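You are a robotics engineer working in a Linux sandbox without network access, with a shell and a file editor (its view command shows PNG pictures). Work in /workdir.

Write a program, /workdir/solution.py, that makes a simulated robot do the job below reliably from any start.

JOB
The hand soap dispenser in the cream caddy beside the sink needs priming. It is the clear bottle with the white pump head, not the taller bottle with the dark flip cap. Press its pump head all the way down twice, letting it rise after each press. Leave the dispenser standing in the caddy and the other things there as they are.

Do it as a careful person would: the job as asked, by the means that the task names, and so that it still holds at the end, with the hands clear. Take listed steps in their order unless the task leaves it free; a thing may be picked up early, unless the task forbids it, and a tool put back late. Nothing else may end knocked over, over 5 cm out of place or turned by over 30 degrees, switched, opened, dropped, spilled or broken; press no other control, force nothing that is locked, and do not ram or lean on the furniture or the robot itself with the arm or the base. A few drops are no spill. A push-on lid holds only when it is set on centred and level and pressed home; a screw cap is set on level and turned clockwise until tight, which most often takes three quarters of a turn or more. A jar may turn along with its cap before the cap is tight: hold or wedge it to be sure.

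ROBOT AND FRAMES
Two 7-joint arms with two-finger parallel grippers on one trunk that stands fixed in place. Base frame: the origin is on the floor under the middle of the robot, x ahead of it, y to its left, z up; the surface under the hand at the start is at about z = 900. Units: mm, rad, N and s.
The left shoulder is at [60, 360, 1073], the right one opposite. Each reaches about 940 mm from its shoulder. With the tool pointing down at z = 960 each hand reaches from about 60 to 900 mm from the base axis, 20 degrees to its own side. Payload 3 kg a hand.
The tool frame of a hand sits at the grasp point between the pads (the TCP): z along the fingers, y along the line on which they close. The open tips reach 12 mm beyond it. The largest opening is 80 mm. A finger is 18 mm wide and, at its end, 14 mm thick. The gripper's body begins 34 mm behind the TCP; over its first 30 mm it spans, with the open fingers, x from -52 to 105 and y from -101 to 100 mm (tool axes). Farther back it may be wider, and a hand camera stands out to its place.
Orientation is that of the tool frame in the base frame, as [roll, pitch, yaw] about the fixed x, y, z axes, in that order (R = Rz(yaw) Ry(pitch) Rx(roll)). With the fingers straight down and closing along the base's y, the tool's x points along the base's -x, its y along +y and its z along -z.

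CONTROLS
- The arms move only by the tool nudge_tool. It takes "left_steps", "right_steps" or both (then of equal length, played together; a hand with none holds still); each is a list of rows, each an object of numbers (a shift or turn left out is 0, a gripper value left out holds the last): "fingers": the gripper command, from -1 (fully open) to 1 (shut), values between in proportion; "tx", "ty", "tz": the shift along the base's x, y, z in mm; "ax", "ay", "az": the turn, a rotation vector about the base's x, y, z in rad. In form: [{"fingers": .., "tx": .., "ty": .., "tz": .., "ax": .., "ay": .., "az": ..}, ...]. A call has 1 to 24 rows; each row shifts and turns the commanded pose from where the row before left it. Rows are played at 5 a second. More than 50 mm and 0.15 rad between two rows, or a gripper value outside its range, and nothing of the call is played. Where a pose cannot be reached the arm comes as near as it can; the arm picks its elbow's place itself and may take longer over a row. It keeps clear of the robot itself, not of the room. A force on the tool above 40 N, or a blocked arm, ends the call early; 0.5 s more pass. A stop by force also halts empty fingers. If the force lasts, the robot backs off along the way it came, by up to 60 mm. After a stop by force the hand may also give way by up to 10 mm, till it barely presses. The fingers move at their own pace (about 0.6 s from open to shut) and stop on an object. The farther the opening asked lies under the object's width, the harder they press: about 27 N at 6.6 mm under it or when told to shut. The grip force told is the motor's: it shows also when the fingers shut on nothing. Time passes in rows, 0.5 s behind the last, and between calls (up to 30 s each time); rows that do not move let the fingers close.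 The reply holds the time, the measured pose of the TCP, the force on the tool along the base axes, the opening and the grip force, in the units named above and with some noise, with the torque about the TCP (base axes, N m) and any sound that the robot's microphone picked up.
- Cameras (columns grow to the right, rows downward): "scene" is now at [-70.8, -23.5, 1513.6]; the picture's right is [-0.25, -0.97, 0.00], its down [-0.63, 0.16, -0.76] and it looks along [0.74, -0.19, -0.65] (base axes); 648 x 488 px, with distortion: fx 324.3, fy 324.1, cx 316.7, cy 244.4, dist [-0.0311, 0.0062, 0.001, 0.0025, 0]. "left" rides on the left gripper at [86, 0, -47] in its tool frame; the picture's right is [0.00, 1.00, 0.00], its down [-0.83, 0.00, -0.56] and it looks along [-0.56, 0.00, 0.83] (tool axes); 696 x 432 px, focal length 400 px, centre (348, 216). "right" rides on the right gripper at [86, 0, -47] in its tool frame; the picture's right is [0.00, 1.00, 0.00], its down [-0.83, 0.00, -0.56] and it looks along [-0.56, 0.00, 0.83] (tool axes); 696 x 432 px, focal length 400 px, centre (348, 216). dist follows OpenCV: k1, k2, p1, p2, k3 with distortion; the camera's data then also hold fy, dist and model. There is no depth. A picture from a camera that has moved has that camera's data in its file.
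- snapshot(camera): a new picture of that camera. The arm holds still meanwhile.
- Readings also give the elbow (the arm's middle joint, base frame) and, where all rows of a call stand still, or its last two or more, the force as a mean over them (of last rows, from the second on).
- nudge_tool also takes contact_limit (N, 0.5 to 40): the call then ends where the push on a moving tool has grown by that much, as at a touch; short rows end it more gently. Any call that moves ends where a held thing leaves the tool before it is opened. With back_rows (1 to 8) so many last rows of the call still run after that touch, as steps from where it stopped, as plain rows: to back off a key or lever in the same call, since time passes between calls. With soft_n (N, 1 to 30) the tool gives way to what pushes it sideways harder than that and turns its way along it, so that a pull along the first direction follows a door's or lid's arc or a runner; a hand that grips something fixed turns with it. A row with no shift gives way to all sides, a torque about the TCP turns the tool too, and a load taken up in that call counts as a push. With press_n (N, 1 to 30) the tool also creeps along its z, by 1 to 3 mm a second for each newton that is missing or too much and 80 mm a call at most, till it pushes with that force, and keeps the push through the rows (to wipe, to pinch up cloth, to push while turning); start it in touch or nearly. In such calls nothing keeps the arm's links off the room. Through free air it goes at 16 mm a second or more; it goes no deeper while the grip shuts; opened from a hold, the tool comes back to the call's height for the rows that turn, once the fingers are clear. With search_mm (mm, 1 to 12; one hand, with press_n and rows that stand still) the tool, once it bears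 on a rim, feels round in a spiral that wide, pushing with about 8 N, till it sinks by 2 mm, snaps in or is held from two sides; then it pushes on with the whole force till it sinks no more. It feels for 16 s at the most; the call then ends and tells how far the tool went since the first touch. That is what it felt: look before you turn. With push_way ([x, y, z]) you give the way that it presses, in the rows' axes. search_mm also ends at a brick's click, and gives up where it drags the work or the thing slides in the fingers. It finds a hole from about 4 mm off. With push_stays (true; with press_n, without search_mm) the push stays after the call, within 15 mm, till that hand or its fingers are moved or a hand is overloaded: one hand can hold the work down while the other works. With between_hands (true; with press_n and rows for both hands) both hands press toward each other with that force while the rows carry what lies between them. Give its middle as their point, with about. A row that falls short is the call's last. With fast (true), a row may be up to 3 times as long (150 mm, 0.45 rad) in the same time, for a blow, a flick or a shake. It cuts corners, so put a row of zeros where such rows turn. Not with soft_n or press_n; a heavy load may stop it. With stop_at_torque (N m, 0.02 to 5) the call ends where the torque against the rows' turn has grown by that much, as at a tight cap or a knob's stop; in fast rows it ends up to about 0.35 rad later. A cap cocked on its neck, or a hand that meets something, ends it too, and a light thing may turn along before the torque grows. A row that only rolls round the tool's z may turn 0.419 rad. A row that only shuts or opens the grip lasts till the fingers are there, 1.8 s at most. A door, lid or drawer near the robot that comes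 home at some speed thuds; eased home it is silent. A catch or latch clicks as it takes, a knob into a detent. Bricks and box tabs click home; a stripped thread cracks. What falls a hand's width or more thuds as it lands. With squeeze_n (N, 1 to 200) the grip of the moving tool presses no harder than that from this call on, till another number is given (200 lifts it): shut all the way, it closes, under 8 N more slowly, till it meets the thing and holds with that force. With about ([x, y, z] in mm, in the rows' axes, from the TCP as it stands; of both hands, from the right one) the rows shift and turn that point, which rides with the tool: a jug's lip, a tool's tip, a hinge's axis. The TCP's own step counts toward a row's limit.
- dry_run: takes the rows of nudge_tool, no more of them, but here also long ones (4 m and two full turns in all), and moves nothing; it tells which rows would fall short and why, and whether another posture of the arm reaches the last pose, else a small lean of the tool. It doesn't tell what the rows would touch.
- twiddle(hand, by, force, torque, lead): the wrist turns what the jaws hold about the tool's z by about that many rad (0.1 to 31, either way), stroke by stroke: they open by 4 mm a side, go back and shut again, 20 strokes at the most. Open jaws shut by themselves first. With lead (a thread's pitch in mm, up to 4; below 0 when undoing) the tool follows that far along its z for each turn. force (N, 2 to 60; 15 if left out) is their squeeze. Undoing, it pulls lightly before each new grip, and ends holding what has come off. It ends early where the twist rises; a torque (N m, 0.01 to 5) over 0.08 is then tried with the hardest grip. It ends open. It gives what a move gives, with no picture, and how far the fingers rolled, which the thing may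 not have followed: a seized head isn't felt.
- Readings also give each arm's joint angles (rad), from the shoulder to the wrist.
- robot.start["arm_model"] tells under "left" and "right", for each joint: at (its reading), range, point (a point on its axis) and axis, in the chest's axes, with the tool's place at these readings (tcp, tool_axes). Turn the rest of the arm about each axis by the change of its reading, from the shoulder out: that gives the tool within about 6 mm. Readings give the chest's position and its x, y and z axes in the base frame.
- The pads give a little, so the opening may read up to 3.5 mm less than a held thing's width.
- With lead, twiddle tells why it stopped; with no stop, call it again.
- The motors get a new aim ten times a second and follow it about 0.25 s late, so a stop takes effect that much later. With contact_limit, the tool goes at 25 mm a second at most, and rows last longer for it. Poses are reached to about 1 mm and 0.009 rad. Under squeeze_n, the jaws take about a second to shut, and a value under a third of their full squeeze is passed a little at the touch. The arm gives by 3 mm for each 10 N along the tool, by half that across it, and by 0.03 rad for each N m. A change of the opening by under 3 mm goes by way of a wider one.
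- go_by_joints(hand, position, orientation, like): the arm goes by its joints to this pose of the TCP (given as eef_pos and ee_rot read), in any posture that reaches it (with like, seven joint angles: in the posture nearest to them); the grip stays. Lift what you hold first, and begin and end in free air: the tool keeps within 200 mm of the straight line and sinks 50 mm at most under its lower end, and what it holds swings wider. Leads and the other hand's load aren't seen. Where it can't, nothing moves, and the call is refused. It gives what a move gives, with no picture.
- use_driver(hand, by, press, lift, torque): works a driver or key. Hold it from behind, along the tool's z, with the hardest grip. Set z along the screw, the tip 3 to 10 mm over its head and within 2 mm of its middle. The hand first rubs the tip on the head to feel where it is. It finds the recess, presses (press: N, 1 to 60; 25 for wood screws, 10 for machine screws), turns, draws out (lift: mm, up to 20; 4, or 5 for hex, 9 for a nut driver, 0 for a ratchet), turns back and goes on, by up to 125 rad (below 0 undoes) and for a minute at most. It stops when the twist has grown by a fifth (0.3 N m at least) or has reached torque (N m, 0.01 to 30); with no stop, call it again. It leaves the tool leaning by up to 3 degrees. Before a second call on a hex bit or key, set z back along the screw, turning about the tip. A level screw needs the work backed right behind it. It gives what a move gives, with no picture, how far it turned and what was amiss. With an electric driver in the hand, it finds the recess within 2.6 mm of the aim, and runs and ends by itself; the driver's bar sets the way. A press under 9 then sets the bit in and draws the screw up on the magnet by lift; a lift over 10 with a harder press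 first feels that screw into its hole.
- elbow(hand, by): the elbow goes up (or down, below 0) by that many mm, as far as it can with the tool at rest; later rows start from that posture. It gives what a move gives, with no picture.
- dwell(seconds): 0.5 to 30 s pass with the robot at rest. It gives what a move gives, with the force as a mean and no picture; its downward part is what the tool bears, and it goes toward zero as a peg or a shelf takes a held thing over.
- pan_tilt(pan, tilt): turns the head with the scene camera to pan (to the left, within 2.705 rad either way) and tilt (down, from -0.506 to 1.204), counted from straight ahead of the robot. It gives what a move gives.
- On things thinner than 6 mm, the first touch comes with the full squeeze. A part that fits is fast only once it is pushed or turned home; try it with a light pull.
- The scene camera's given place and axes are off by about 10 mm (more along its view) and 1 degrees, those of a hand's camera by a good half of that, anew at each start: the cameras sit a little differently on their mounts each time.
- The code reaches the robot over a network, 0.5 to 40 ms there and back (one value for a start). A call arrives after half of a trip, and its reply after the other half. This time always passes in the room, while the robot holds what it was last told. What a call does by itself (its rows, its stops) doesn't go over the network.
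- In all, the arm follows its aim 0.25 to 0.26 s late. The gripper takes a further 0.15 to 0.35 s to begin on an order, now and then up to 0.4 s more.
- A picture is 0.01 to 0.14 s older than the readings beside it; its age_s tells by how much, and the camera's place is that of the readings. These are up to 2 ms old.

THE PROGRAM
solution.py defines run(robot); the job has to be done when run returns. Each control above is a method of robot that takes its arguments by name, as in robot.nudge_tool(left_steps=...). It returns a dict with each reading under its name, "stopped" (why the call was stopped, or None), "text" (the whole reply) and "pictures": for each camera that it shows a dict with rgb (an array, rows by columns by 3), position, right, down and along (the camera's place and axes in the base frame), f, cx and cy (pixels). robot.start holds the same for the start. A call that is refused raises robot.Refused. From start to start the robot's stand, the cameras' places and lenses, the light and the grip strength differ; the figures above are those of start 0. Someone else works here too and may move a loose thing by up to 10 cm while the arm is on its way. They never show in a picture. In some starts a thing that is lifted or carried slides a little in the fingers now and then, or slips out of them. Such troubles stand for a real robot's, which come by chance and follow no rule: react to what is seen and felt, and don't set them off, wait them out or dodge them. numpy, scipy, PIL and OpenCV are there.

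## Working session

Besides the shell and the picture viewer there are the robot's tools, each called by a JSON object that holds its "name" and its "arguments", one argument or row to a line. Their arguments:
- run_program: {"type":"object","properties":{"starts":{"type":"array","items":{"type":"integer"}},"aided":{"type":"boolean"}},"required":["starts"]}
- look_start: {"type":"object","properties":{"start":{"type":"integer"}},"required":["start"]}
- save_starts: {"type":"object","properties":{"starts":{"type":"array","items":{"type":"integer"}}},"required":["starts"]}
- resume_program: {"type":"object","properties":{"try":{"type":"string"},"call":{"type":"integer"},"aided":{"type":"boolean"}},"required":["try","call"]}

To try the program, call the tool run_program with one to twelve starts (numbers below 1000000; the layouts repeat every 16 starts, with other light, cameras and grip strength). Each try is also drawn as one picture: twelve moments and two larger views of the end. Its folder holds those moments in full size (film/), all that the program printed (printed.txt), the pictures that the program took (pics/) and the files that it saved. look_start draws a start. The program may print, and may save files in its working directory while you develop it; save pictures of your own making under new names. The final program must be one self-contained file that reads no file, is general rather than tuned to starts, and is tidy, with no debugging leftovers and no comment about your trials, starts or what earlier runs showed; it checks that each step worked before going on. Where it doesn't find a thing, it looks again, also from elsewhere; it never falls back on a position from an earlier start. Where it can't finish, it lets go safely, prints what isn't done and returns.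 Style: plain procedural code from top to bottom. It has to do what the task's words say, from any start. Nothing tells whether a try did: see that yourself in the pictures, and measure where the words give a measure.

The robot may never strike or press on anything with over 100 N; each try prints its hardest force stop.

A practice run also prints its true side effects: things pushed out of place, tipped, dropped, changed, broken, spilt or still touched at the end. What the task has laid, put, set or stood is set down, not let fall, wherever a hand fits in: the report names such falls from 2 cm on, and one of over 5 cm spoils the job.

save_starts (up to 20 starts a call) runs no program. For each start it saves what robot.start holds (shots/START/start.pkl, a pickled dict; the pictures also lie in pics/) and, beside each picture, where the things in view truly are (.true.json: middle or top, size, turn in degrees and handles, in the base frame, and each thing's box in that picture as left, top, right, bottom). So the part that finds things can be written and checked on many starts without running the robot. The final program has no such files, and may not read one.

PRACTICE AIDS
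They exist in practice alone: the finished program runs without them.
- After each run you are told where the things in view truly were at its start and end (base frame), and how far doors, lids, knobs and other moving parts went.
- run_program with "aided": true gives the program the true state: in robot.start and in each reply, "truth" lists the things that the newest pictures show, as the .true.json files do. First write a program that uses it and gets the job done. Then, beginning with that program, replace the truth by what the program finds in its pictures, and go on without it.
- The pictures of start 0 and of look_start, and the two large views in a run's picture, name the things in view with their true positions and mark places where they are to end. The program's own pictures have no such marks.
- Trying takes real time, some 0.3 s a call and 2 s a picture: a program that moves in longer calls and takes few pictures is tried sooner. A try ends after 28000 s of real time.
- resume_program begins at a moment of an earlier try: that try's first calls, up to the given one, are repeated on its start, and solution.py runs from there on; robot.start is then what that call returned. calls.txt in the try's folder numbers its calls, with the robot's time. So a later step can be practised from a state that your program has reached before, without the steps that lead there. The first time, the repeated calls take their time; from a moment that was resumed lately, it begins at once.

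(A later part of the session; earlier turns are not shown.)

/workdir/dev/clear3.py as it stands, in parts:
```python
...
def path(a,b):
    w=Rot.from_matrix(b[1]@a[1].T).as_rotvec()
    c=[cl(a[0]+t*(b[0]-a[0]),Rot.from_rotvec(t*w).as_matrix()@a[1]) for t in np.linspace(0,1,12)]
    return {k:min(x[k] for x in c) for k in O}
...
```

View /workdir/dev/a.png

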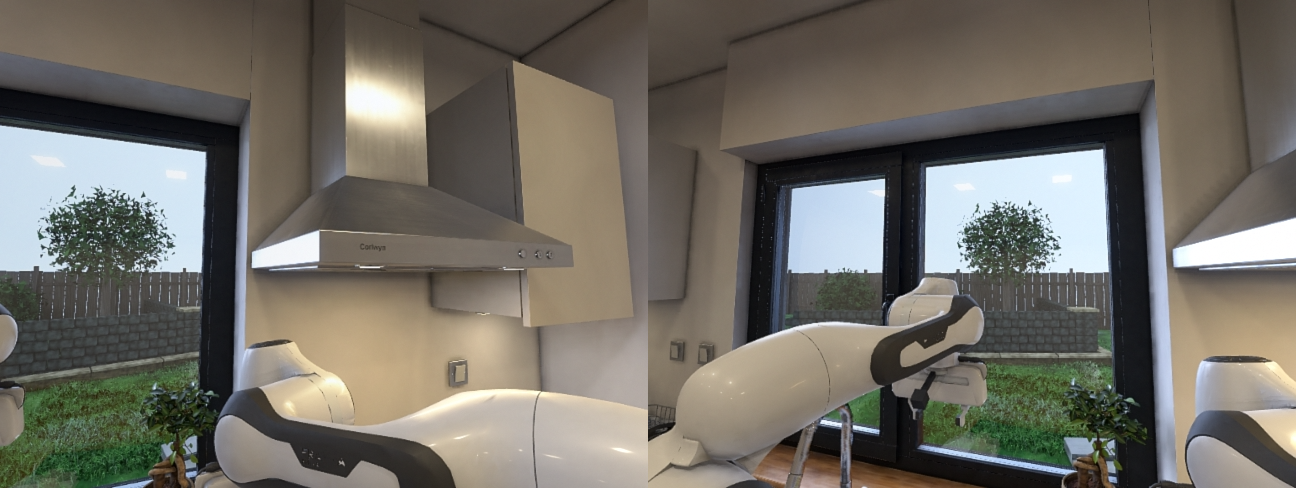

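Create /workdir/solution.py:
```python
"""Primes the hand soap dispenser in the caddy by pressing its pump head twice.

The head camera finds the caddy by the cloths in it. The right hand's camera then locates the
white pump head, and the dark cap of the taller bottle, by their outlines in several views.
A corner of the shut fingers presses the head until it feels the stop, and lets it rise again.
Lengths are in mm and forces in N; headings, dips, leans and rolls are in degrees.
"""
import itertools

import cv2
import numpy as np
from numpy.linalg import norm
from scipy.ndimage import map_coordinates
from scipy.optimize import least_squares
from scipy.spatial.transform import Rotation

PRESSES = 2
UP = np.array([0.0, 0.0, 1.0])
WORKTOP = 900.0

# The hand camera, and the corner of the shut fingers that presses, in the tool frame.
CAMERA_PLACE = np.array([86.0, 0.0, -47.0])
CAMERA_AXES = Rotation.from_euler("ZX", [90.0, -34.2], degrees=True).as_matrix()
FINGERTIP = np.array([9.0, -14.0, 12.0])

# The yellow and the pink cloth in the caddy: lowest and highest HSV, and least area in mm^2.
CLOTHS = [((20, 160, 120), (35, 255, 255), 5000.0), ((160, 110, 70), (179, 255, 255), 1200.0)]
CLOTH_HEIGHT = WORKTOP + 100.0
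BOTTLE_HEIGHT = WORKTOP + 180.0

# Round parts: their rims as (radius, height from the top), and the angles at which
# their outline is sampled (0 at the sides, 90 on top).
HEAD = [([(10.0, 0.0), (12.3, -1.5), (12.0, -4.0), (7.0, -9.6)], (-40, -10, 20, 45, 62, 74, 85))]
NECK = [([(8.0, -21.0), (8.0, -27.0)], ()),
        ([(15.8, -27.7), (15.8, -46.0)], (-84, -72, -55, -30, 30, 55))]
PUMP = HEAD + NECK
CAP = [([(10.0, 0.0), (17.2, -7.0), (17.2, -23.5)], (-84, -72, -55, -30, 20, 45, 65))]
PUMP_FIT = 0.22
CAP_FIT = 0.36
LEAST_MATCHES = 20

# Views of the hand camera as (heading, dip, roll, distance); each new attempt turns them a little.
WIDE_VIEWS = [(20, 38, 0, 370), (42, 38, -10, 350), (62, 32, 15, 330)]
CLOSE_VIEWS = [(62, 26, 15, 225), (30, 30, 10, 215)]
VIEW_TURNS = (0, -8, 5, -4)

# The fingertip's height over the head before a press, and the way back from there along the fingers.
HOVER = 15.0
STAND_OFF = 80.0
CLEAR = 200.0
STROKE = 11.0
MOST_FORCE = 28.0


# Moving

def orientation(heading, lean, roll):
    """Axes whose z leans from straight down toward the heading."""
    return Rotation.from_euler("ZYZ", [heading, 180 - lean, roll], degrees=True).as_matrix()


def hand_pose(reply, hand="right"):
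    return np.array(reply[hand + "_eef_pos"]), Rotation.from_euler("xyz", reply[hand + "_ee_rot"]).as_matrix()


def rows_between(start, goal, step):
    shift = goal[0] - start[0]
    turn = Rotation.from_matrix(goal[1] @ start[1].T).as_rotvec()
    count = int(np.clip(np.ceil(max(norm(shift) / step, norm(turn) / 0.12)), 1, 21))
    row = dict(zip(("tx", "ty", "tz", "ax", "ay", "az"), (np.append(shift, turn) / count).tolist()))
    return [dict(row, fingers=1)] * count


def move(robot, position, axes, hand="right", step=40.0, tolerance=6.0, **options):
    """Goes straight to a pose with shut fingers. Tells whether it got there without meeting anything."""
    reply = robot.dwell(seconds=0.5)
    for _ in range(3):
        rows = rows_between(hand_pose(reply, hand), (position, axes), step)
        reply = robot.nudge_tool(**{hand + "_steps": rows + [{}] * 3}, **options)
        if reply["stopped"]:
            print(reply["stopped"])
            return False
        if norm(hand_pose(reply, hand)[0] - position) < tolerance:
            return True
    return False


def view_pose(aim, heading, dip, roll, distance):
    """The pose of the tool at which its camera looks at the aim."""
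    camera = orientation(heading, 90 - dip, roll + 90)
    axes = camera @ CAMERA_AXES.T
    return aim - distance * camera[:, 2] - axes @ CAMERA_PLACE, axes


def take_picture(robot, camera="right"):
    return robot.snapshot(camera=camera)["pictures"][camera]


def take_views(robot, aim, views, turn):
    """A picture of the aim from each view, or None if the hand did not get to one."""
    pictures = []
    for heading, dip, roll, distance in views:
        if not move(robot, *view_pose(aim, heading + turn, dip, roll, distance)):
            return None
        pictures.append(take_picture(robot))
    return pictures


# Cameras. A mount is a camera's offset from its given place: a shift and a rotation vector.

def camera_pose(picture, mount):
    axes = np.column_stack([picture["right"], picture["down"], picture["along"]])
    return picture["position"] + axes @ mount[:3], axes @ Rotation.from_rotvec(mount[3:]).as_matrix()


def project(picture, mount, points):
    place, axes = camera_pose(picture, mount)
    local = (points - place) @ axes
    return local[..., :2] / np.maximum(local[..., 2:], 1.0) * picture["f"] + [picture["cx"], picture["cy"]]


def rays(picture, axes, pixels):
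    slopes = (pixels - [picture["cx"], picture["cy"]]) / picture["f"]
    return np.column_stack([slopes, np.ones(len(pixels))]) @ axes.T


def sample(image, pixels):
    return map_coordinates(image, [pixels[..., 1], pixels[..., 0]], order=1)


def match_features(pictures):
    """For each pair of pictures, the pixels at which both show the same spot of the room."""
    sift = cv2.SIFT_create(2000, contrastThreshold=0.015)
    features = [(p, *sift.detectAndCompute(cv2.cvtColor(p["rgb"], cv2.COLOR_RGB2GRAY), None)) for p in pictures]
    features = [entry for entry in features if len(entry[1]) >= LEAST_MATCHES]
    matches = []
    for (first, spots1, looks1), (second, spots2, looks2) in itertools.combinations(features, 2):
        pairs = cv2.BFMatcher().knnMatch(looks1, looks2, k=2)
        pixels = np.array([spots1[best.queryIdx].pt + spots2[best.trainIdx].pt
                           for best, other in pairs if best.distance < 0.75 * other.distance]).reshape(-1, 4)
        # The robot's own fingers stay at the same pixels in every picture.
        pixels = pixels[norm(pixels[:, :2] - pixels[:, 2:], axis=1) > 3]
        matches.append((first, pixels[:, :2], second, pixels[:, 2:]))
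    return matches


def epipolar_errors(matches, mount):
    errors = np.zeros(0)
    for first, pixels1, second, pixels2 in matches:
        place1, axes1 = camera_pose(first, mount)
        place2, axes2 = camera_pose(second, mount)
        rays1, rays2 = rays(first, axes1, pixels1), rays(second, axes2, pixels2)
        plane1, plane2 = np.cross(place2 - place1, rays1), np.cross(place2 - place1, rays2)
        slope = norm(np.hstack([plane1 @ axes2[:, :2], plane2 @ axes1[:, :2]]), axis=1)
        errors = np.append(errors, first["f"] * (plane1 * rays2).sum(axis=1) / slope)
    return errors


def calibrate(pictures):
    """The mount of the hand camera that makes its pictures agree, or None if too little agrees."""
    matches = match_features(pictures)
    spread = np.array([4.0, 4.0, 10.0, 0.01, 0.01, 0.01])

    def residuals(mount, width):
        errors = epipolar_errors(matches, mount)
        return np.append(errors / np.hypot(1, errors / width), 0.5 * mount / spread)

    mount = np.zeros(6)
    for width in (12.0, 6.0, 3.0, 1.5, 1.0):
        mount = least_squares(residuals, mount, x_scale=spread, args=(width,)).x
    return mount if (abs(epipolar_errors(matches, mount)) < 1).sum() >= LEAST_MATCHES else None


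# Finding upright round parts by their outline

def outline(parts, sight):
    """Points on the outline of the parts as seen along the line of sight, and their outward normals."""
    side = np.cross(sight, UP)
    side /= norm(side)
    rise = np.cross(side, sight)
    points, normals = [], []
    for (rims, angles), outward in itertools.product(parts, (side, -side)):
        radii, heights = np.array(rims).T
        for angle in np.radians(angles):
            normal = np.cos(angle) * outward + np.sin(angle) * rise
            level = normal * [1, 1, 0]
            outermost = np.argmax(radii * norm(level) + heights * normal[2])
            points.append(radii[outermost] * level / norm(level) + heights[outermost] * UP)
            normals.append(normal)
        widest = heights[radii == radii.max()]
        for height in np.arange(widest.min() + 1.5, widest.max(), 3.0):
            points.append(radii.max() * outward + height * UP)
            normals.append(outward)
    return np.array(points), np.array(normals)


def edge_maps(picture, blur):
    """The xx, xy and yy terms of the picture's structure tensor."""
    image = cv2.GaussianBlur(picture["rgb"].astype(np.float32), (0, 0), blur)
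    dy, dx = np.gradient(image * blur, axis=(0, 1))
    return [cv2.GaussianBlur((a * b).mean(axis=2), (0, 0), 0.7 * blur) for a, b in ((dx, dx), (dx, dy), (dy, dy))]


def outline_fit(picture, mount, parts, places):
    """For each place, how well the picture's edges run along the parts' outline there: 0 by chance, 1 at best."""
    middle = places.mean(axis=0)
    sight = middle - camera_pose(picture, mount)[0]
    points, normals = outline(parts, sight / norm(sight))
    outward = project(picture, mount, middle + points + normals) - project(picture, mount, middle + points)
    nx, ny = (outward / norm(outward, axis=1, keepdims=True)).T
    pixels = project(picture, mount, places[:, None] + points)
    blur = max(1.0, 0.6 * picture["f"] / norm(sight))
    xx, xy, yy = (sample(terms, pixels) for terms in edge_maps(picture, blur))
    across = np.sqrt(np.maximum(xx * nx * nx + 2 * xy * nx * ny + yy * ny * ny, 0))
    along = np.sqrt(np.maximum(xx * ny * ny - 2 * xy * nx * ny + yy * nx * nx, 0))
    return ((across - along) / (across + along + 4.0)).mean(axis=1)


def grid(reach, step):
    steps = [np.arange(-limit, limit + step / 2, step) for limit in np.broadcast_to(reach, 3)]
    return np.stack(np.meshgrid(*steps), axis=-1).reshape(-1, 3)


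def best_place(pictures, mount, parts, places):
    """The place that fits all the pictures best, and its fit in each."""
    fits = np.array([outline_fit(picture, mount, parts, places) for picture in pictures])
    best = fits.sum(axis=0).argmax()
    return places[best], fits[:, best]


def refine(pictures, mount, parts, place, reach):
    place, _ = best_place(pictures, mount, parts, place + grid(reach, 1.5))
    return best_place(pictures, mount, parts, place + grid(1.5, 0.5))


def search(pictures, mount, parts, middle, reach, tone):
    """Fits the outline where every picture has a light (tone 1) or dark (tone -1) spot of the right size."""
    size = max(radius for radius, _ in parts[0][0])
    places = middle + grid(reach, 3.0)
    votes = np.full(len(places), np.inf)
    for picture in pictures:
        whiteness = picture["rgb"].min(axis=2).astype(np.float32)
        radius = size * picture["f"] / norm(middle - picture["position"])
        spots = cv2.GaussianBlur(whiteness, (0, 0), 0.35 * radius) - cv2.GaussianBlur(whiteness, (0, 0), 1.5 * radius)
        votes = np.minimum(votes, sample(tone * spots, project(picture, mount, places - 0.3 * size * UP)))
    place, _ = best_place(pictures, mount, parts, places[np.argsort(-votes)[:8000]])
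    return refine(pictures, mount, parts, place, 4.5)


# The steps of the job

def caddy_in(picture):
    """The place between the cloths that the picture shows within reach, at the bottles' height, or None."""
    hsv = cv2.cvtColor(cv2.GaussianBlur(picture["rgb"], (0, 0), 1), cv2.COLOR_RGB2HSV)
    camera, axes = camera_pose(picture, np.zeros(6))
    cloths = []
    for lowest, highest, least_area in CLOTHS:
        _, _, stats, centres = cv2.connectedComponentsWithStats(cv2.inRange(hsv, lowest, highest))
        directions = rays(picture, axes, centres[1:])
        depths = (CLOTH_HEIGHT - camera[2]) / np.minimum(directions[:, 2], -0.01)
        places = camera + depths[:, None] * directions
        areas = stats[1:, cv2.CC_STAT_AREA] * (depths / picture["f"]) ** 2
        areas[(places[:, 0] > 1000) | (abs(places[:, 1]) > 400)] = 0
        if areas.max(initial=0) >= least_area:
            cloths.append(places[areas.argmax()])
    return np.append(np.mean(cloths, axis=0)[:2], BOTTLE_HEIGHT) if cloths else None


def find_caddy(robot):
    """Looks for the caddy ahead and to both sides with the head, then with the hands' cameras."""
    for camera, pan in (("scene", 0.0), ("scene", -0.5), ("scene", 0.5), ("right", 0.0), ("left", 0.0)):
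        robot.pan_tilt(pan=pan, tilt=0.55)
        caddy = caddy_in(take_picture(robot, camera))
        if caddy is not None:
            return caddy
    return None


def make_room(robot, caddy):
    """Lowers the right hand away from the extractor hood and takes the left hand aside."""
    reply = robot.dwell(seconds=0.5)
    right, right_axes = hand_pose(reply)
    left, left_axes = hand_pose(reply, "left")
    right[2] = min(right[2], caddy[2] + 190)
    left[1] = max(left[1], caddy[1] + 290)
    return move(robot, right, right_axes) and move(robot, left, left_axes, hand="left")


def find_bottles(robot, caddy, turn):
    """The hand camera's mount and the tops of the pump head and of the dark cap, or None."""
    wide = take_views(robot, caddy - 20 * UP, WIDE_VIEWS, turn)
    mount = calibrate(wide) if wide else None
    if mount is None:
        return None
    pump, fits = search(wide, mount, PUMP, caddy, (180, 180, 60), 1)
    if fits.min() < PUMP_FIT:
        return None

    close = take_views(robot, pump, CLOSE_VIEWS, turn)
    mount = calibrate(wide + close) if close else None
    if mount is None:
        return None
    pump, pump_fits = refine(wide + close, mount, PUMP, pump, 9.0)
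    cap, cap_fits = search(wide + close, mount, CAP, pump + 15 * UP, (150, 150, 36), -1)
    if pump_fits.min() < PUMP_FIT or cap_fits.mean() < CAP_FIT:
        return None
    return mount, pump, cap


def pressing_pose(robot, pump, cap):
    """A pose just over the head, in reach, in which the hand leans in beside the taller bottle; or None."""
    start = hand_pose(robot.dwell(seconds=0.5))
    bearing = np.degrees(np.arctan2(pump[1] - cap[1], pump[0] - cap[0]))
    for aside, lean in ((78, 57), (78, 62), (72, 62)):
        axes = orientation(bearing + aside, lean, 45)
        hover = pump + HOVER * UP - axes @ FINGERTIP
        clear_of_wall = 0 <= bearing + aside <= 90
        rows = rows_between(start, (hover, axes), 40.0) + [{"tz": -HOVER - 2 * STROKE}]
        if clear_of_wall and "fall short" not in robot.dry_run(right_steps=rows)["text"]:
            return hover, axes
    return None


def head_is_up(robot, mount, pump):
    """Whether the dispenser stands where it was found, with its head fully risen; waits a little for that."""
    for _ in range(3):
        pictures = [take_picture(robot)]
        neck, neck_fit = best_place(pictures, mount, NECK, pump + grid(4.5, 1.5))
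        head, head_fit = best_place(pictures, mount, HEAD, neck + grid((1.0, 1.0, 15.0), 0.5))
        if min(neck_fit[0], head_fit[0]) >= PUMP_FIT and abs(head[2] - neck[2]) <= 3:
            return True
        robot.dwell(seconds=1.0)
    return False


def press(robot, pump):
    """Presses down in short steps and lifts off again. Tells whether the head gave way and then met its stop."""
    descent = HOVER + 3.0
    reply = robot.nudge_tool(right_steps=[{"tz": -descent / 4}] * 4 + [{}] * 2)
    depths, forces = [], []
    while True:
        position, axes = hand_pose(reply)
        depths.append(pump[2] - (position + axes @ FINGERTIP)[2])
        forces.append(reply["right_force"][2])
        at_stop = (len(depths) > 1 and depths[-1] > STROKE - 3
                   and depths[-1] - depths[-2] < 1.4 and forces[-1] - forces[-2] > 2.5)
        missed = depths[-1] > STROKE and forces[-1] < 2.0
        too_far = depths[-1] > 2 * STROKE or forces[-1] > MOST_FORCE or len(depths) > 12
        if at_stop or missed or too_far or reply["stopped"]:
            break
        descent += 4.0
        reply = robot.nudge_tool(right_steps=[{"tz": -4.0}] + [{}] * 2)
    robot.nudge_tool(right_steps=[{"tz": descent / 6}] * 6 + [{}] * 3)
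    loaded = [depth for depth, force in zip(depths, forces) if force > 2.0]
    return at_stop and len(loaded) > 0 and loaded[-1] - loaded[0] > STROKE / 2


def run(robot):
    presses = 0
    for turn in VIEW_TURNS:
        caddy = find_caddy(robot)
        if caddy is None or not make_room(robot, caddy):
            print("The caddy was not found, or the hands could not make room.")
            continue
        found = find_bottles(robot, caddy, turn)
        if found is None:
            print("The pump head and the dark cap were not both seen clearly.")
            continue
        mount, pump, cap = found
        pose = pressing_pose(robot, pump, cap)
        if pose is None:
            print("There is no way to the pump head past the taller bottle.")
            continue
        hover, axes = pose

        ready = (move(robot, hover - STAND_OFF * axes[:, 2], axes, contact_limit=6)
                 and head_is_up(robot, mount, pump)
                 and move(robot, hover, axes, step=15.0, tolerance=2.0, contact_limit=4)
                 and head_is_up(robot, mount, pump))
        while ready and presses < PRESSES:
            ready = press(robot, pump)
            if ready:
                presses += 1
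                ready = head_is_up(robot, mount, pump)
        clear = move(robot, hover - CLEAR * axes[:, 2], axes, step=20.0)

        if ready and clear:
            print(f"Done: the pump head was pressed to its stop {presses} times and rose after each press.")
            return
        print("A check at the pump head failed.")

    if presses < PRESSES:
        print(f"Not done: only {presses} of {PRESSES} presses were made.")
    else:
        print("Both presses were made, but it is not confirmed that the head rose and the hand is clear.")
```

```text
Existing file was successfully overwritten at /workdir/solution.py
```

```bash
cd /workdir; cat > dev/t5.py <<'E'
import sys,pickle,glob,json,time
sys.path.insert(0,'.');sys.path.insert(0,'dev')
import numpy as np, solution as S, aided as A
np.set_printoptions(precision=2,suppress=True,linewidth=200)
print(S.CAMERA_AXES-A.CAM_AXES)
for s in range(16):
    d=pickle.load(open(f'shots/{s}/start.pkl','rb'))
    P=np.array([o for o in json.load(open(f'shots/{s}/pics/000_scene.true.json'))['things'] if o['name']=='hand soap pump'][0]['handles'][0])
    print(s,[None if (c:=S.caddy_in(d['pictures'][k])) is None else (c-P).round().tolist() for k in('scene','right','left')])
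class Fake:
    def __init__(s,p): s.p=p
    def snapshot(s,camera): return {'pictures':{camera:s.p}}
    def dwell(s,seconds): pass
for f in sorted(glob.glob('runs/006_start*/log.pkl')):
    L=pickle.load(open(f,'rb'));pics=[s['pictures']['right'] for _,_,s in L]
    P=np.array(A.pump(L[0][2])['handles'][0]);t=time.time()
    m=S.calibrate(pics[:3]);p,f1=S.search(pics[:3],m,S.PUMP,P+[-80,8,-7],(180,180,60),1)
    m=S.calibrate(pics[:5]);p2,f2=S.refine(pics[:5],m,S.PUMP,p,9.)
    c,f3=S.search(pics[:5],m,S.CAP,p2+15*S.UP,(150,150,36),-1)
    print(f[5:17],p-P,f1,p2-P,f2,c-P,f3.mean().round(2),round(time.time()-t,1))
    out=[]
    for (tag,r,_),pic in list(zip(L,pics))[5:]:
        neck,nf=S.best_place([pic],m,S.NECK,p2+S.grid(4.5,1.5));head,hf=S.best_place([pic],m,S.HEAD,neck+S.grid((1,1,15),.5))
        out.append(f"{tag} n{nf[0]:.2f} h{hf[0]:.2f} dz{head[2]-neck[2]:.1f} F{r['right_force'][2]}")
    print('   ',' | '.join(out))
E
python dev/t5.py
```

```text
[[ 0.  0. -0.]
 [-0.  0.  0.]
 [ 0. -0. -0.]]
0 [[-97.0, 7.0, -7.0], [-70.0, 20.0, -7.0], [-29.0, 68.0, -7.0]]
1 [[-87.0, 27.0, -7.0], [-125.0, -57.0, -7.0], [-90.0, 9.0, -7.0]]
2 [[-73.0, 7.0, -7.0], [-70.0, 7.0, -7.0], [-91.0, 21.0, -7.0]]
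3 [[-75.0, 12.0, -7.0], [-84.0, 20.0, -7.0], [-93.0, 17.0, -7.0]]
4 [[-80.0, 15.0, -7.0], [-129.0, -59.0, -7.0], [-88.0, 16.0, -7.0]]
5 [[-103.0, 25.0, -7.0], [-80.0, 15.0, -7.0], [-93.0, 8.0, -7.0]]
6 [[-79.0, -5.0, -7.0], [-80.0, 8.0, -7.0], [-82.0, 14.0, -7.0]]
7 [[-48.0, 8.0, -7.0], [-87.0, 15.0, -7.0], [-92.0, 2.0, -7.0]]
8 [[-73.0, 25.0, -7.0], [-95.0, 11.0, -7.0], [-90.0, 14.0, -7.0]]
9 [[-77.0, 4.0, -7.0], [-132.0, -40.0, -7.0], [-101.0, 10.0, -7.0]]
10 [[-88.0, -7.0, -7.0], [-82.0, 24.0, -7.0], [-94.0, 23.0, -7.0]]
11 [[-106.0, 5.0, -7.0], [-90.0, 11.0, -7.0], [-81.0, 4.0, -7.0]]
12 [[-68.0, -10.0, -7.0], [-95.0, 5.0, -7.0], [-92.0, 17.0, -7.0]]
13 [[-87.0, 2.0, -7.0], [-85.0, 14.0, -7.0], [-91.0, 18.0, -7.0]]
14 [[-52.0, -11.0, -7.0], [-138.0, -65.0, -7.0], [-88.0, 6.0, -7.0]]
15 [[-87.0, -1.0, -7.0], [-138.0, -56.0, -7.0], [-99.0, 23.0, -7.0]]
006_start0/l [1.5 0.  3.5] [0.41 0.42 0.36] [-0.5 -0.5  0. ] [0.43 0.46 0.35 0.39 0.47] [-74.5   7.5  16. ] 0.55 6.2
    stand n0.36 h0.32 dz0.0 F0.5 | hover n0.44 h0.41 dz-0.5 F0.5 | down n0.36 h0.22 dz-12.0 F16.9 | up n0.44 h0.46 dz-0.5 F0.0 | down n0.37 h0.26 dz-12.0 F16.1 | up n0.43 h0.41 dz0.0 F-0.4
006_start1/l [-1.  0.  3.] [0.39 0.46 0.38] [-1.5 -1.  -1.5] [0.42 0.48 0.39 0.39 0.52] [-77.   6.  16.] 0.58 4.5
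    stand n0.37 h0.32 dz4.5 F-0.3 | hover n0.43 h0.41 dz0.0 F-0.8 | down n0.40 h0.30 dz-12.5 F14.1 | up n0.41 h0.41 dz1.0 F0.0 | down n0.38 h0.29 dz-13.0 F15.7 | up n0.41 h0.39 dz1.0 F-0.3
006_start12/ [-6.5  0.5  0.5] [0.4  0.43 0.36] [-1.  1.  3.] [0.42 0.45 0.38 0.38 0.5 ] [-76.    8.5  19. ] 0.55 5.1
    stand n0.36 h0.54 dz1.0 F0.3 | hover n0.43 h0.42 dz0.0 F0.2 | down n0.34 h0.35 dz-8.5 F14.0 | up n0.44 h0.40 dz-0.5 F-0.1 | down n0.37 h0.31 dz-7.5 F19.1 | up n0.44 h0.41 dz0.0 F-0.6
006_start2/l [ 4.  -1.5  1.5] [0.36 0.45 0.34] [-0.5  0.5  0. ] [0.39 0.47 0.37 0.41 0.52] [-75.   8.  16.] 0.56 4.9
    stand n0.36 h0.51 dz2.0 F0.0 | hover n0.42 h0.45 dz0.0 F-0.3 | down n0.35 h0.27 dz-12.5 F13.7 | up n0.40 h0.44 dz0.0 F0.1 | down n0.34 h0.30 dz-12.0 F19.6 | up n0.39 h0.43 dz0.5 F0.5
006_start4/l [-3.  -0.5 -1. ] [0.39 0.45 0.38] [-0.5  0.5  2. ] [0.38 0.46 0.35 0.42 0.5 ] [-76.5   8.   19. ] 0.54 5.0
    stand n0.38 h0.42 dz0.5 F-0.4 | hover n0.42 h0.42 dz0.5 F0.2 | down n0.36 h0.24 dz-13.0 F14.2 | up n0.41 h0.42 dz0.5 F-0.5 | down n0.34 h0.22 dz-12.5 F14.4 | up n0.42 h0.41 dz0.5 F0.1
006_start5/l [-0.5  0.   0.5] [0.45 0.47 0.39] [-0.5  0.  -1.5] [0.45 0.47 0.41 0.42 0.5 ] [-75.5   7.5  15. ] 0.55 5.1
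    stand n0.36 h0.31 dz3.5 F0.2 | hover n0.42 h0.45 dz-0.5 F-0.4 | down n0.35 h0.26 dz-13.0 F13.8 | up n0.41 h0.39 dz-0.5 F-0.2 | down n0.35 h0.28 dz-13.5 F15.0 | up n0.40 h0.42 dz0.0 F0.1
006_start8/l [-1.  -1.  -1.5] [0.39 0.5  0.36] [-1.   0.  -0.5] [0.39 0.5  0.35 0.37 0.51] [-76.5   7.   16.5] 0.58 4.8
    stand n0.35 h0.57 dz1.0 F0.3 | hover n0.42 h0.39 dz0.5 F-0.1 | down n0.35 h0.28 dz-8.0 F16.5 | up n0.42 h0.41 dz1.0 F-0.2 | down n0.35 h0.24 dz-11.5 F18.1 | up n0.42 h0.40 dz0.5 F-0.3
006_start9/l [ 0.5 -1.  -1.5] [0.33 0.46 0.34] [0. 0. 1.] [0.34 0.48 0.36 0.42 0.53] [-75.5   7.5  17.5] 0.53 5.0
    stand n0.31 h0.40 dz1.0 F0.4 | hover n0.36 h0.41 dz0.5 F0.5 | down n0.35 h0.32 dz-13.5 F15.9 | up n0.36 h0.41 dz1.0 F0.1 | down n0.37 h0.35 dz-12.0 F14.0 | up n0.36 h0.40 dz1.0 F0.6
```

```bash
cd /workdir; python - <<'E'
s=open('solution.py').read()
s=s.replace('''def head_is_up(robot, mount, pump):''','''def still_there(robot, mount, pump):
    """Whether the hand camera shows the dispenser where it was found."""
    _, fits = best_place([take_picture(robot)], mount, PUMP, pump + grid(3.0, 1.5))
    return fits[0] >= PUMP_FIT


def head_is_up(robot, mount, pump):''')
s=s.replace("abs(head[2] - neck[2]) <= 3:","head[2] > neck[2] - 3:")
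s=s.replace('''contact_limit=6)
                 and head_is_up(robot, mount, pump)''','''contact_limit=6)
                 and still_there(robot, mount, pump)''')
open('solution.py','w').write(s)
E
cp solution.py dev/v1.py; python -m pyflakes solution.py 2>&1 | head; awk '{ if (length($0)>120) print FILENAME": "FNR": "length($0) }' solution.py
```

```text
python3.13: No module named pyflakes
```

{"name": "run_program", "arguments": {
  "starts": [103,107,110,126]
}}

```text
start 103: the program ran to its end; ended at 65 s after 48 calls; force stops 0; side effects: none; picture: runs/009_start103/film.png
truly, at the start (base frame, mm): hand soap pump middle [798.0, -11.0, 1082.0], slid to -0.0 (shut 0.0, open 11.0); flip cap middle [745.0, 17.0, 1113.0], turned to 138.0 degrees (shut 0.0, open 150.0); cleaning cloth middle [681.0, -54.0, 992.0]; washing-up liquid bottle middle [724.0, 0.0, 1005.0], turned 0.0 degrees; scouring sponge middle [714.0, 46.0, 951.0]
truly, at the end (base frame, mm): hand soap pump middle [798.0, -11.0, 1082.0], slid to -0.0 (shut 0.0, open 11.0); flip cap middle [745.0, 17.0, 1113.0], turned to 138.1 degrees (shut 0.0, open 150.0); bonsai crown middle [973.0, -54.0, 1229.0], turned to -0.0 degrees (shut 0.0, open 8.0); cleaning cloth middle [681.0, -54.0, 992.0]; scouring sponge middle [782.0, -85.0, 958.0]; washing-up liquid bottle middle [724.0, 0.0, 1005.0], turned 0.0 degrees; hand soap bottle middle [799.0, -8.0, 984.0], turned -90.0 degrees; scouring sponge middle [785.0, -84.0, 922.0]; sink caddy middle [756.0, -17.0, 952.0], turned -90.0 degrees; sponge cloth middle [771.0, 60.0, 963.0]; scouring sponge middle [715.0, 46.0, 951.0]; potted bonsai middle [974.0, -13.0, 1044.0], turned -90.0 degrees; small glass bottle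 middle [810.0, 67.0, 966.0], turned -90.0 degrees; concrete planter middle [974.0, -13.0, 975.0], turned -90.0 degrees; tap spout middle [675.0, 603.0, 1206.0], turned to 0.0 degrees (shut 0.0, open 50.0)
truly, parts that move: hand soap pump slides from 0 (shut) to 11 (open) mm: -0 at the start, -0 to 11 on the way, -0 at the end; flip cap turns from 0 (shut) to 150 (open) degrees: 138 at the start, 138 to 138.1 on the way, 138.1 at the end; hob power key slides from 0 (shut) to 2 (open) mm: -0 at the start, -0 to -0 on the way, -0 at the end; hob minus key slides from 0 (shut) to 2 (open) mm: -0 at the start, -0 to -0 on the way, -0 at the end; tap spout turns from 0 (shut) to 50 (open) degrees: 0 at the start, 0 to 0 on the way, 0 at the end; bonsai crown turns from 0 (shut) to 8 (open) degrees: -0 at the start, -0 to -0 on the way, -0 at the end
Done: the pump head was pressed to its stop 2 times and rose after each press.

start 107: the program ran to its end; ended at 64 s after 48 calls; force stops 0; side effects: none; picture: runs/009_start107/film.png
truly, at the start (base frame, mm): hand soap pump middle [848.0, -11.0, 1082.0], slid to -0.0 (shut 0.0, open 11.0); flip cap middle [795.0, 17.0, 1113.0], turned to 138.0 degrees (shut 0.0, open 150.0)
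truly, at the end (base frame, mm): hand soap pump middle [848.0, -11.0, 1082.0], slid to -0.0 (shut 0.0, open 11.0); flip cap middle [795.0, 17.0, 1113.0], turned to 138.1 degrees (shut 0.0, open 150.0); bonsai crown middle [1023.0, -54.0, 1229.0], turned to -0.0 degrees (shut 0.0, open 8.0); cleaning cloth middle [731.0, -54.0, 992.0]; scouring sponge middle [832.0, -85.0, 958.0]; washing-up liquid bottle middle [773.0, -1.0, 1005.0], turned 0.0 degrees; hand soap bottle middle [848.0, -8.0, 984.0], turned -90.0 degrees; sink caddy middle [805.0, -17.0, 952.0], turned -90.0 degrees; sponge cloth middle [821.0, 60.0, 963.0]; scouring sponge middle [764.0, 46.0, 951.0]; potted bonsai middle [1024.0, -13.0, 1044.0], turned -90.0 degrees; small glass bottle middle [859.0, 66.0, 966.0], turned -90.0 degrees; concrete planter middle [1024.0, -13.0, 975.0], turned -90.0 degrees; tap spout middle [725.0, 603.0, 1206.0], turned to 0.0 degrees (shut 0.0, open 50.0)
truly, parts that move: hand soap pump slides from 0 (shut) to 11 (open) mm: -0 at the start, -0 to 11 on the way, -0 at the end; flip cap turns from 0 (shut) to 150 (open) degrees: 138 at the start, 138 to 138.1 on the way, 138.1 at the end; hob power key slides from 0 (shut) to 2 (open) mm: -0 at the start, -0 to -0 on the way, -0 at the end; tap spout turns from 0 (shut) to 50 (open) degrees: 0 at the start, 0 to 0 on the way, 0 at the end; bonsai crown turns from 0 (shut) to 8 (open) degrees: -0 at the start, -0 to -0 on the way, -0 at the end
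Done: the pump head was pressed to its stop 2 times and rose after each press.

start 110: the program ran to its end; ended at 63 s after 48 calls; force stops 0; side effects: none; picture: runs/009_start110/film.png
truly, at the start (base frame, mm): hand soap pump middle [848.0, -11.0, 1082.0], slid to -0.0 (shut 0.0, open 11.0); flip cap middle [795.0, 17.0, 1113.0], turned to 138.0 degrees (shut 0.0, open 150.0); cleaning cloth middle [731.0, -54.0, 992.0]; tap spout middle [726.0, 603.0, 1206.0], turned to 0.0 degrees (shut 0.0, open 50.0)
truly, at the end (base frame, mm): hand soap pump middle [848.0, -11.0, 1082.0], slid to -0.0 (shut 0.0, open 11.0); flip cap middle [795.0, 17.0, 1113.0], turned to 138.1 degrees (shut 0.0, open 150.0); bonsai crown middle [1023.0, -55.0, 1229.0], turned to -0.0 degrees (shut 0.0, open 8.0); cleaning cloth middle [731.0, -54.0, 992.0]; scouring sponge middle [832.0, -85.0, 958.0]; washing-up liquid bottle middle [774.0, -1.0, 1005.0], turned 0.0 degrees; hand soap bottle middle [849.0, -8.0, 984.0], turned -90.0 degrees; scouring sponge middle [835.0, -84.0, 922.0]; sink caddy middle [805.0, -17.0, 952.0], turned -90.0 degrees; sponge cloth middle [821.0, 60.0, 963.0]; scouring sponge middle [765.0, 46.0, 951.0]; potted bonsai middle [1024.0, -13.0, 1044.0], turned -90.0 degrees; small glass bottle middle [860.0, 66.0, 966.0], turned -90.0 degrees; tap spout middle [726.0, 603.0, 1206.0], turned to 0.0 degrees (shut 0.0, open 50.0); concrete planter middle [1024.0, -13.0, 975.0], turned -90.0 degrees; tap lever middle [795.0, 531.0, 1042.0], turned to -0.0 degrees (shut 0.0, open 50.0)
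truly, parts that move: hand soap pump slides from 0 (shut) to 11 (open) mm: -0 at the start, -0 to 11 on the way, -0 at the end; flip cap turns from 0 (shut) to 150 (open) degrees: 138 at the start, 138 to 138.1 on the way, 138.1 at the end; tap spout turns from 0 (shut) to 50 (open) degrees: 0 at the start, 0 to 0 on the way, 0 at the end; hob power key slides from 0 (shut) to 2 (open) mm: -0 at the start, -0 to -0 on the way, -0 at the end; hob minus key slides from 0 (shut) to 2 (open) mm: -0 at the start, -0 to -0 on the way, -0 at the end; tap lever turns from 0 (shut) to 50 (open) degrees: -0 at the start, -0 to -0 on the way, -0 at the end; bonsai crown turns from 0 (shut) to 8 (open) degrees: -0 at the start, -0 to -0 on the way, -0 at the end
Done: the pump head was pressed to its stop 2 times and rose after each press.

start 126: the program ran to its end; ended at 63 s after 48 calls; force stops 0; side effects: none; picture: runs/009_start126/film.png
truly, at the start (base frame, mm): hand soap pump middle [848.0, -11.0, 1082.0], slid to -0.0 (shut 0.0, open 11.0); flip cap middle [795.0, 17.0, 1113.0], turned to 138.0 degrees (shut 0.0, open 150.0); hob power key middle [395.0, -388.0, 906.0], slid to -0.0 (shut 0.0, open 2.0); hob minus key middle [395.0, -428.0, 906.0], slid to -0.0 (shut 0.0, open 2.0); cleaning cloth middle [731.0, -54.0, 992.0]; hob plus key middle [395.0, -468.0, 906.0], slid to -0.0 (shut 0.0, open 2.0)
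truly, at the end (base frame, mm): hand soap pump middle [848.0, -11.0, 1082.0], slid to -0.0 (shut 0.0, open 11.0); flip cap middle [795.0, 17.0, 1113.0], turned to 138.1 degrees (shut 0.0, open 150.0); bonsai crown middle [1023.0, -55.0, 1229.0], turned to -0.0 degrees (shut 0.0, open 8.0); cleaning cloth middle [731.0, -54.0, 992.0]; scouring sponge middle [832.0, -85.0, 958.0]; washing-up liquid bottle middle [773.0, -1.0, 1005.0], turned 0.0 degrees; hand soap bottle middle [848.0, -8.0, 984.0], turned -90.0 degrees; sink caddy middle [805.0, -17.0, 952.0], turned -90.0 degrees; sponge cloth middle [821.0, 60.0, 963.0]; scouring sponge middle [764.0, 46.0, 951.0]; potted bonsai middle [1024.0, -13.0, 1044.0], turned -90.0 degrees; small glass bottle middle [859.0, 66.0, 966.0], turned -90.0 degrees; tap spout middle [726.0, 603.0, 1206.0], turned to 0.0 degrees (shut 0.0, open 50.0); concrete planter middle [1024.0, -13.0, 975.0], turned -90.0 degrees
truly, parts that move: hand soap pump slides from 0 (shut) to 11 (open) mm: -0 at the start, -0 to 11 on the way, -0 at the end; flip cap turns from 0 (shut) to 150 (open) degrees: 138 at the start, 138 to 138.1 on the way, 138.1 at the end; hob power key slides from 0 (shut) to 2 (open) mm: -0 at the start, -0 to -0 on the way, -0 at the end; hob minus key slides from 0 (shut) to 2 (open) mm: -0 at the start, -0 to -0 on the way, -0 at the end; hob plus key slides from 0 (shut) to 2 (open) mm: -0 at the start, -0 to -0 on the way, -0 at the end; tap spout turns from 0 (shut) to 50 (open) degrees: 0 at the start, 0 to 0 on the way, 0 at the end; bonsai crown turns from 0 (shut) to 8 (open) degrees: -0 at the start, -0 to -0 on the way, -0 at the end
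Done: the pump head was pressed to its stop 2 times and rose after each press.
```

View /workdir/runs/009_start107/film.png

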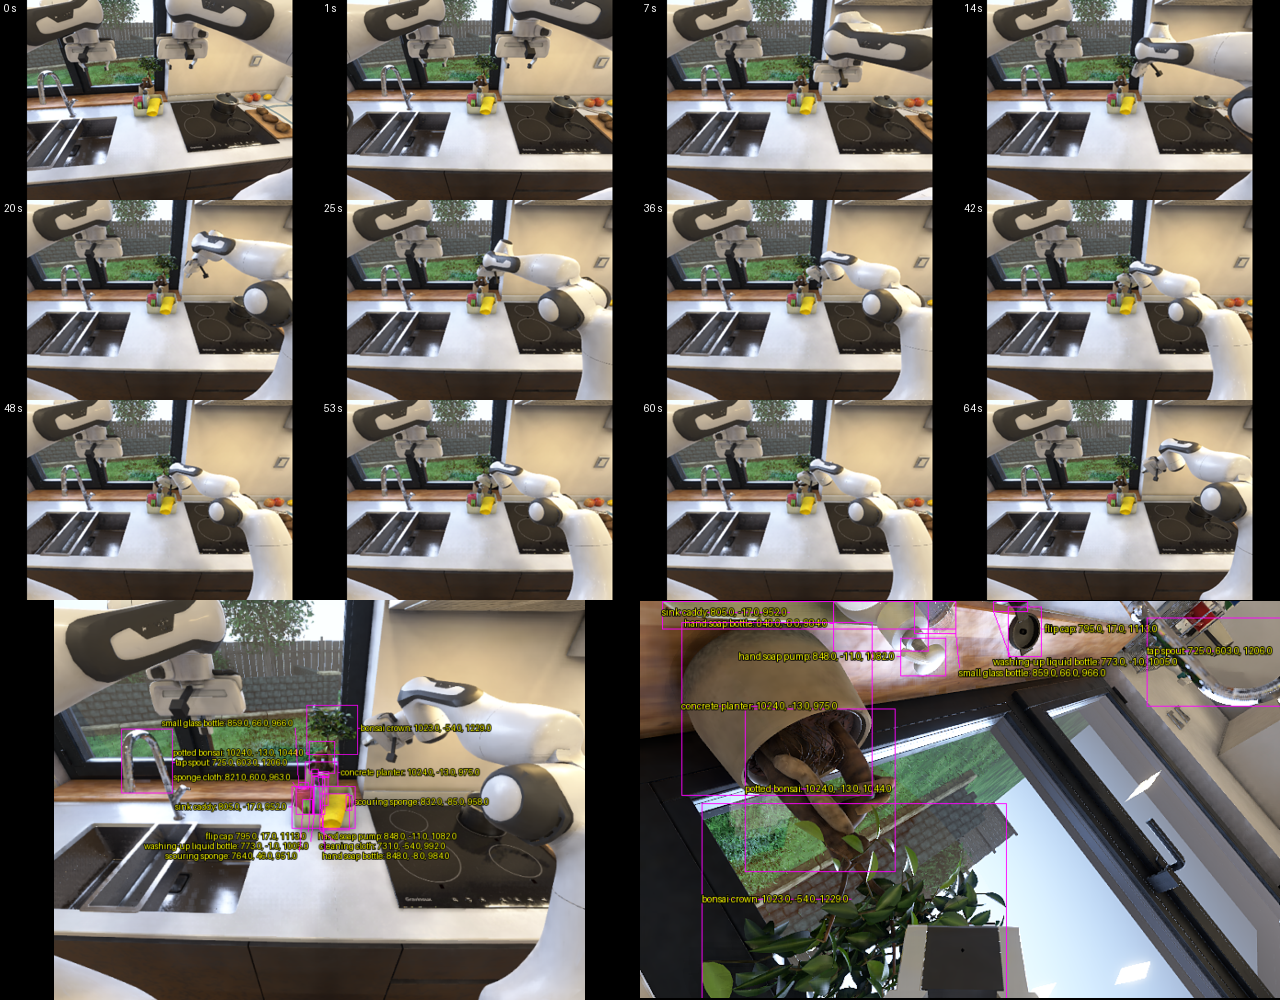

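```bash
cd /workdir; cat runs/009_start107/calls.txt | tr '\n' ';'; ls runs/009_start107/pics | grep png | tr '\n' ' '
```

```text
1 1.1 s pan_tilt;2 1.1 s snapshot;3 2.2 s dwell;4 3.2 s dwell;5 4.9 s nudge_tool;6 5.9 s dwell;7 7.4 s nudge_tool;8 8.4 s dwell;9 10.6 s nudge_tool;10 10.6 s snapshot;11 11.6 s dwell;12 13.7 s nudge_tool;13 13.7 s snapshot;14 14.8 s dwell;15 16.7 s nudge_tool;16 16.7 s snapshot;17 19.8 s dwell;18 21.7 s nudge_tool;19 21.8 s snapshot;20 22.8 s dwell;21 24.9 s nudge_tool;22 24.9 s snapshot;23 30.5 s dwell;24 30.5 s dry_run;25 31.5 s dwell;26 34.9 s nudge_tool;27 34.9 s snapshot;28 36.0 s dwell;29 40.3 s nudge_tool;30 40.3 s snapshot;31 42.3 s nudge_tool;32 43.4 s nudge_tool;33 44.5 s nudge_tool;34 45.6 s nudge_tool;35 46.7 s nudge_tool;36 47.8 s nudge_tool;37 50.1 s nudge_tool;38 50.2 s snapshot;39 52.0 s nudge_tool;40 53.1 s nudge_tool;41 54.2 s nudge_tool;42 55.4 s nudge_tool;43 56.5 s nudge_tool;44 57.6 s nudge_tool;45 59.9 s nudge_tool;46 59.9 s snapshot;47 61.1 s dwell;48 64.5 s nudge_tool;000_left.png 000_right.png 000_scene.png 002_scene.png 011_right.png 015_right.png 018_right.png 022_right.png 026_right.png 032_right.png 036_right.png 046_right.png 056_right.png 
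```

```bash
cd /workdir; cat > dev/harness.py <<'E'


_run = run
_STARTS = {457: 'moved', 588: 'miss', 375: 'third', 381: 'never', 556: 'notup', 367: 'handcam', 455: 'high', 521: 'low', 494: 'side', 575: 'bump'}
def run(robot):
    g = globals()
    x = robot.start['right_eef_pos'][0]
    case = _STARTS[min(_STARTS, key=lambda k: abs(k - x))]
    print('CASE', case)
    trace = []; notes = set()
    class R:
        def __getattr__(s, name):
            f = getattr(robot, name)
            if not callable(f): return f
            def call(**kw):
                r = f(**kw)
                t = r.get('truth') or []
                t = t['things'] if isinstance(t, dict) else t
                for o in t:
                    if o['name'] == 'hand soap pump' and (not trace or trace[-1] != abs(o['now'])): trace.append(abs(o['now']))
                notes.update(k for k in r if 'lean' in k or 'reach' in k and 'every' not in k or 'sound' in k)
                return r
            return call
    n = dict(find=0, up=0, caddy=0)
    fb, up, st, ci = find_bottles, head_is_up, still_there, caddy_in
    shift = dict(moved=[0, -40, 0], miss=[26, 0, 0], high=[0, 0, 4], low=[0, 0, -4], side=[-4, -4, 0], bump=[0, 0, -32]).get(case, [0, 0, 0])
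    def fb2(*a):
        n['find'] += 1
        f = fb(*a)
        print('found', None if f is None else (f[1].round(1), f[2].round(1)))
        if case == 'never' or case == 'third' and n['find'] < 3: return None
        return (f[0], f[1] + shift, f[2] + shift) if f and n['find'] == 1 else f
    def blind(): return n['find'] == 1 and case in ('miss', 'high', 'low', 'side', 'bump')
    def up2(*a):
        n['up'] += 1
        return False if case == 'notup' and n['up'] == 2 else blind() or up(*a)
    def ci2(p):
        n['caddy'] += 1
        return None if case == 'handcam' and n['caddy'] <= 3 else ci(p)
    g.update(find_bottles=fb2, head_is_up=up2, still_there=lambda *a: blind() or st(*a), caddy_in=ci2)
    _run(R())
    print('TRACE', trace, notes)
E
cat dev/v1.py dev/harness.py > solution.py
```

```text
(no output)
```

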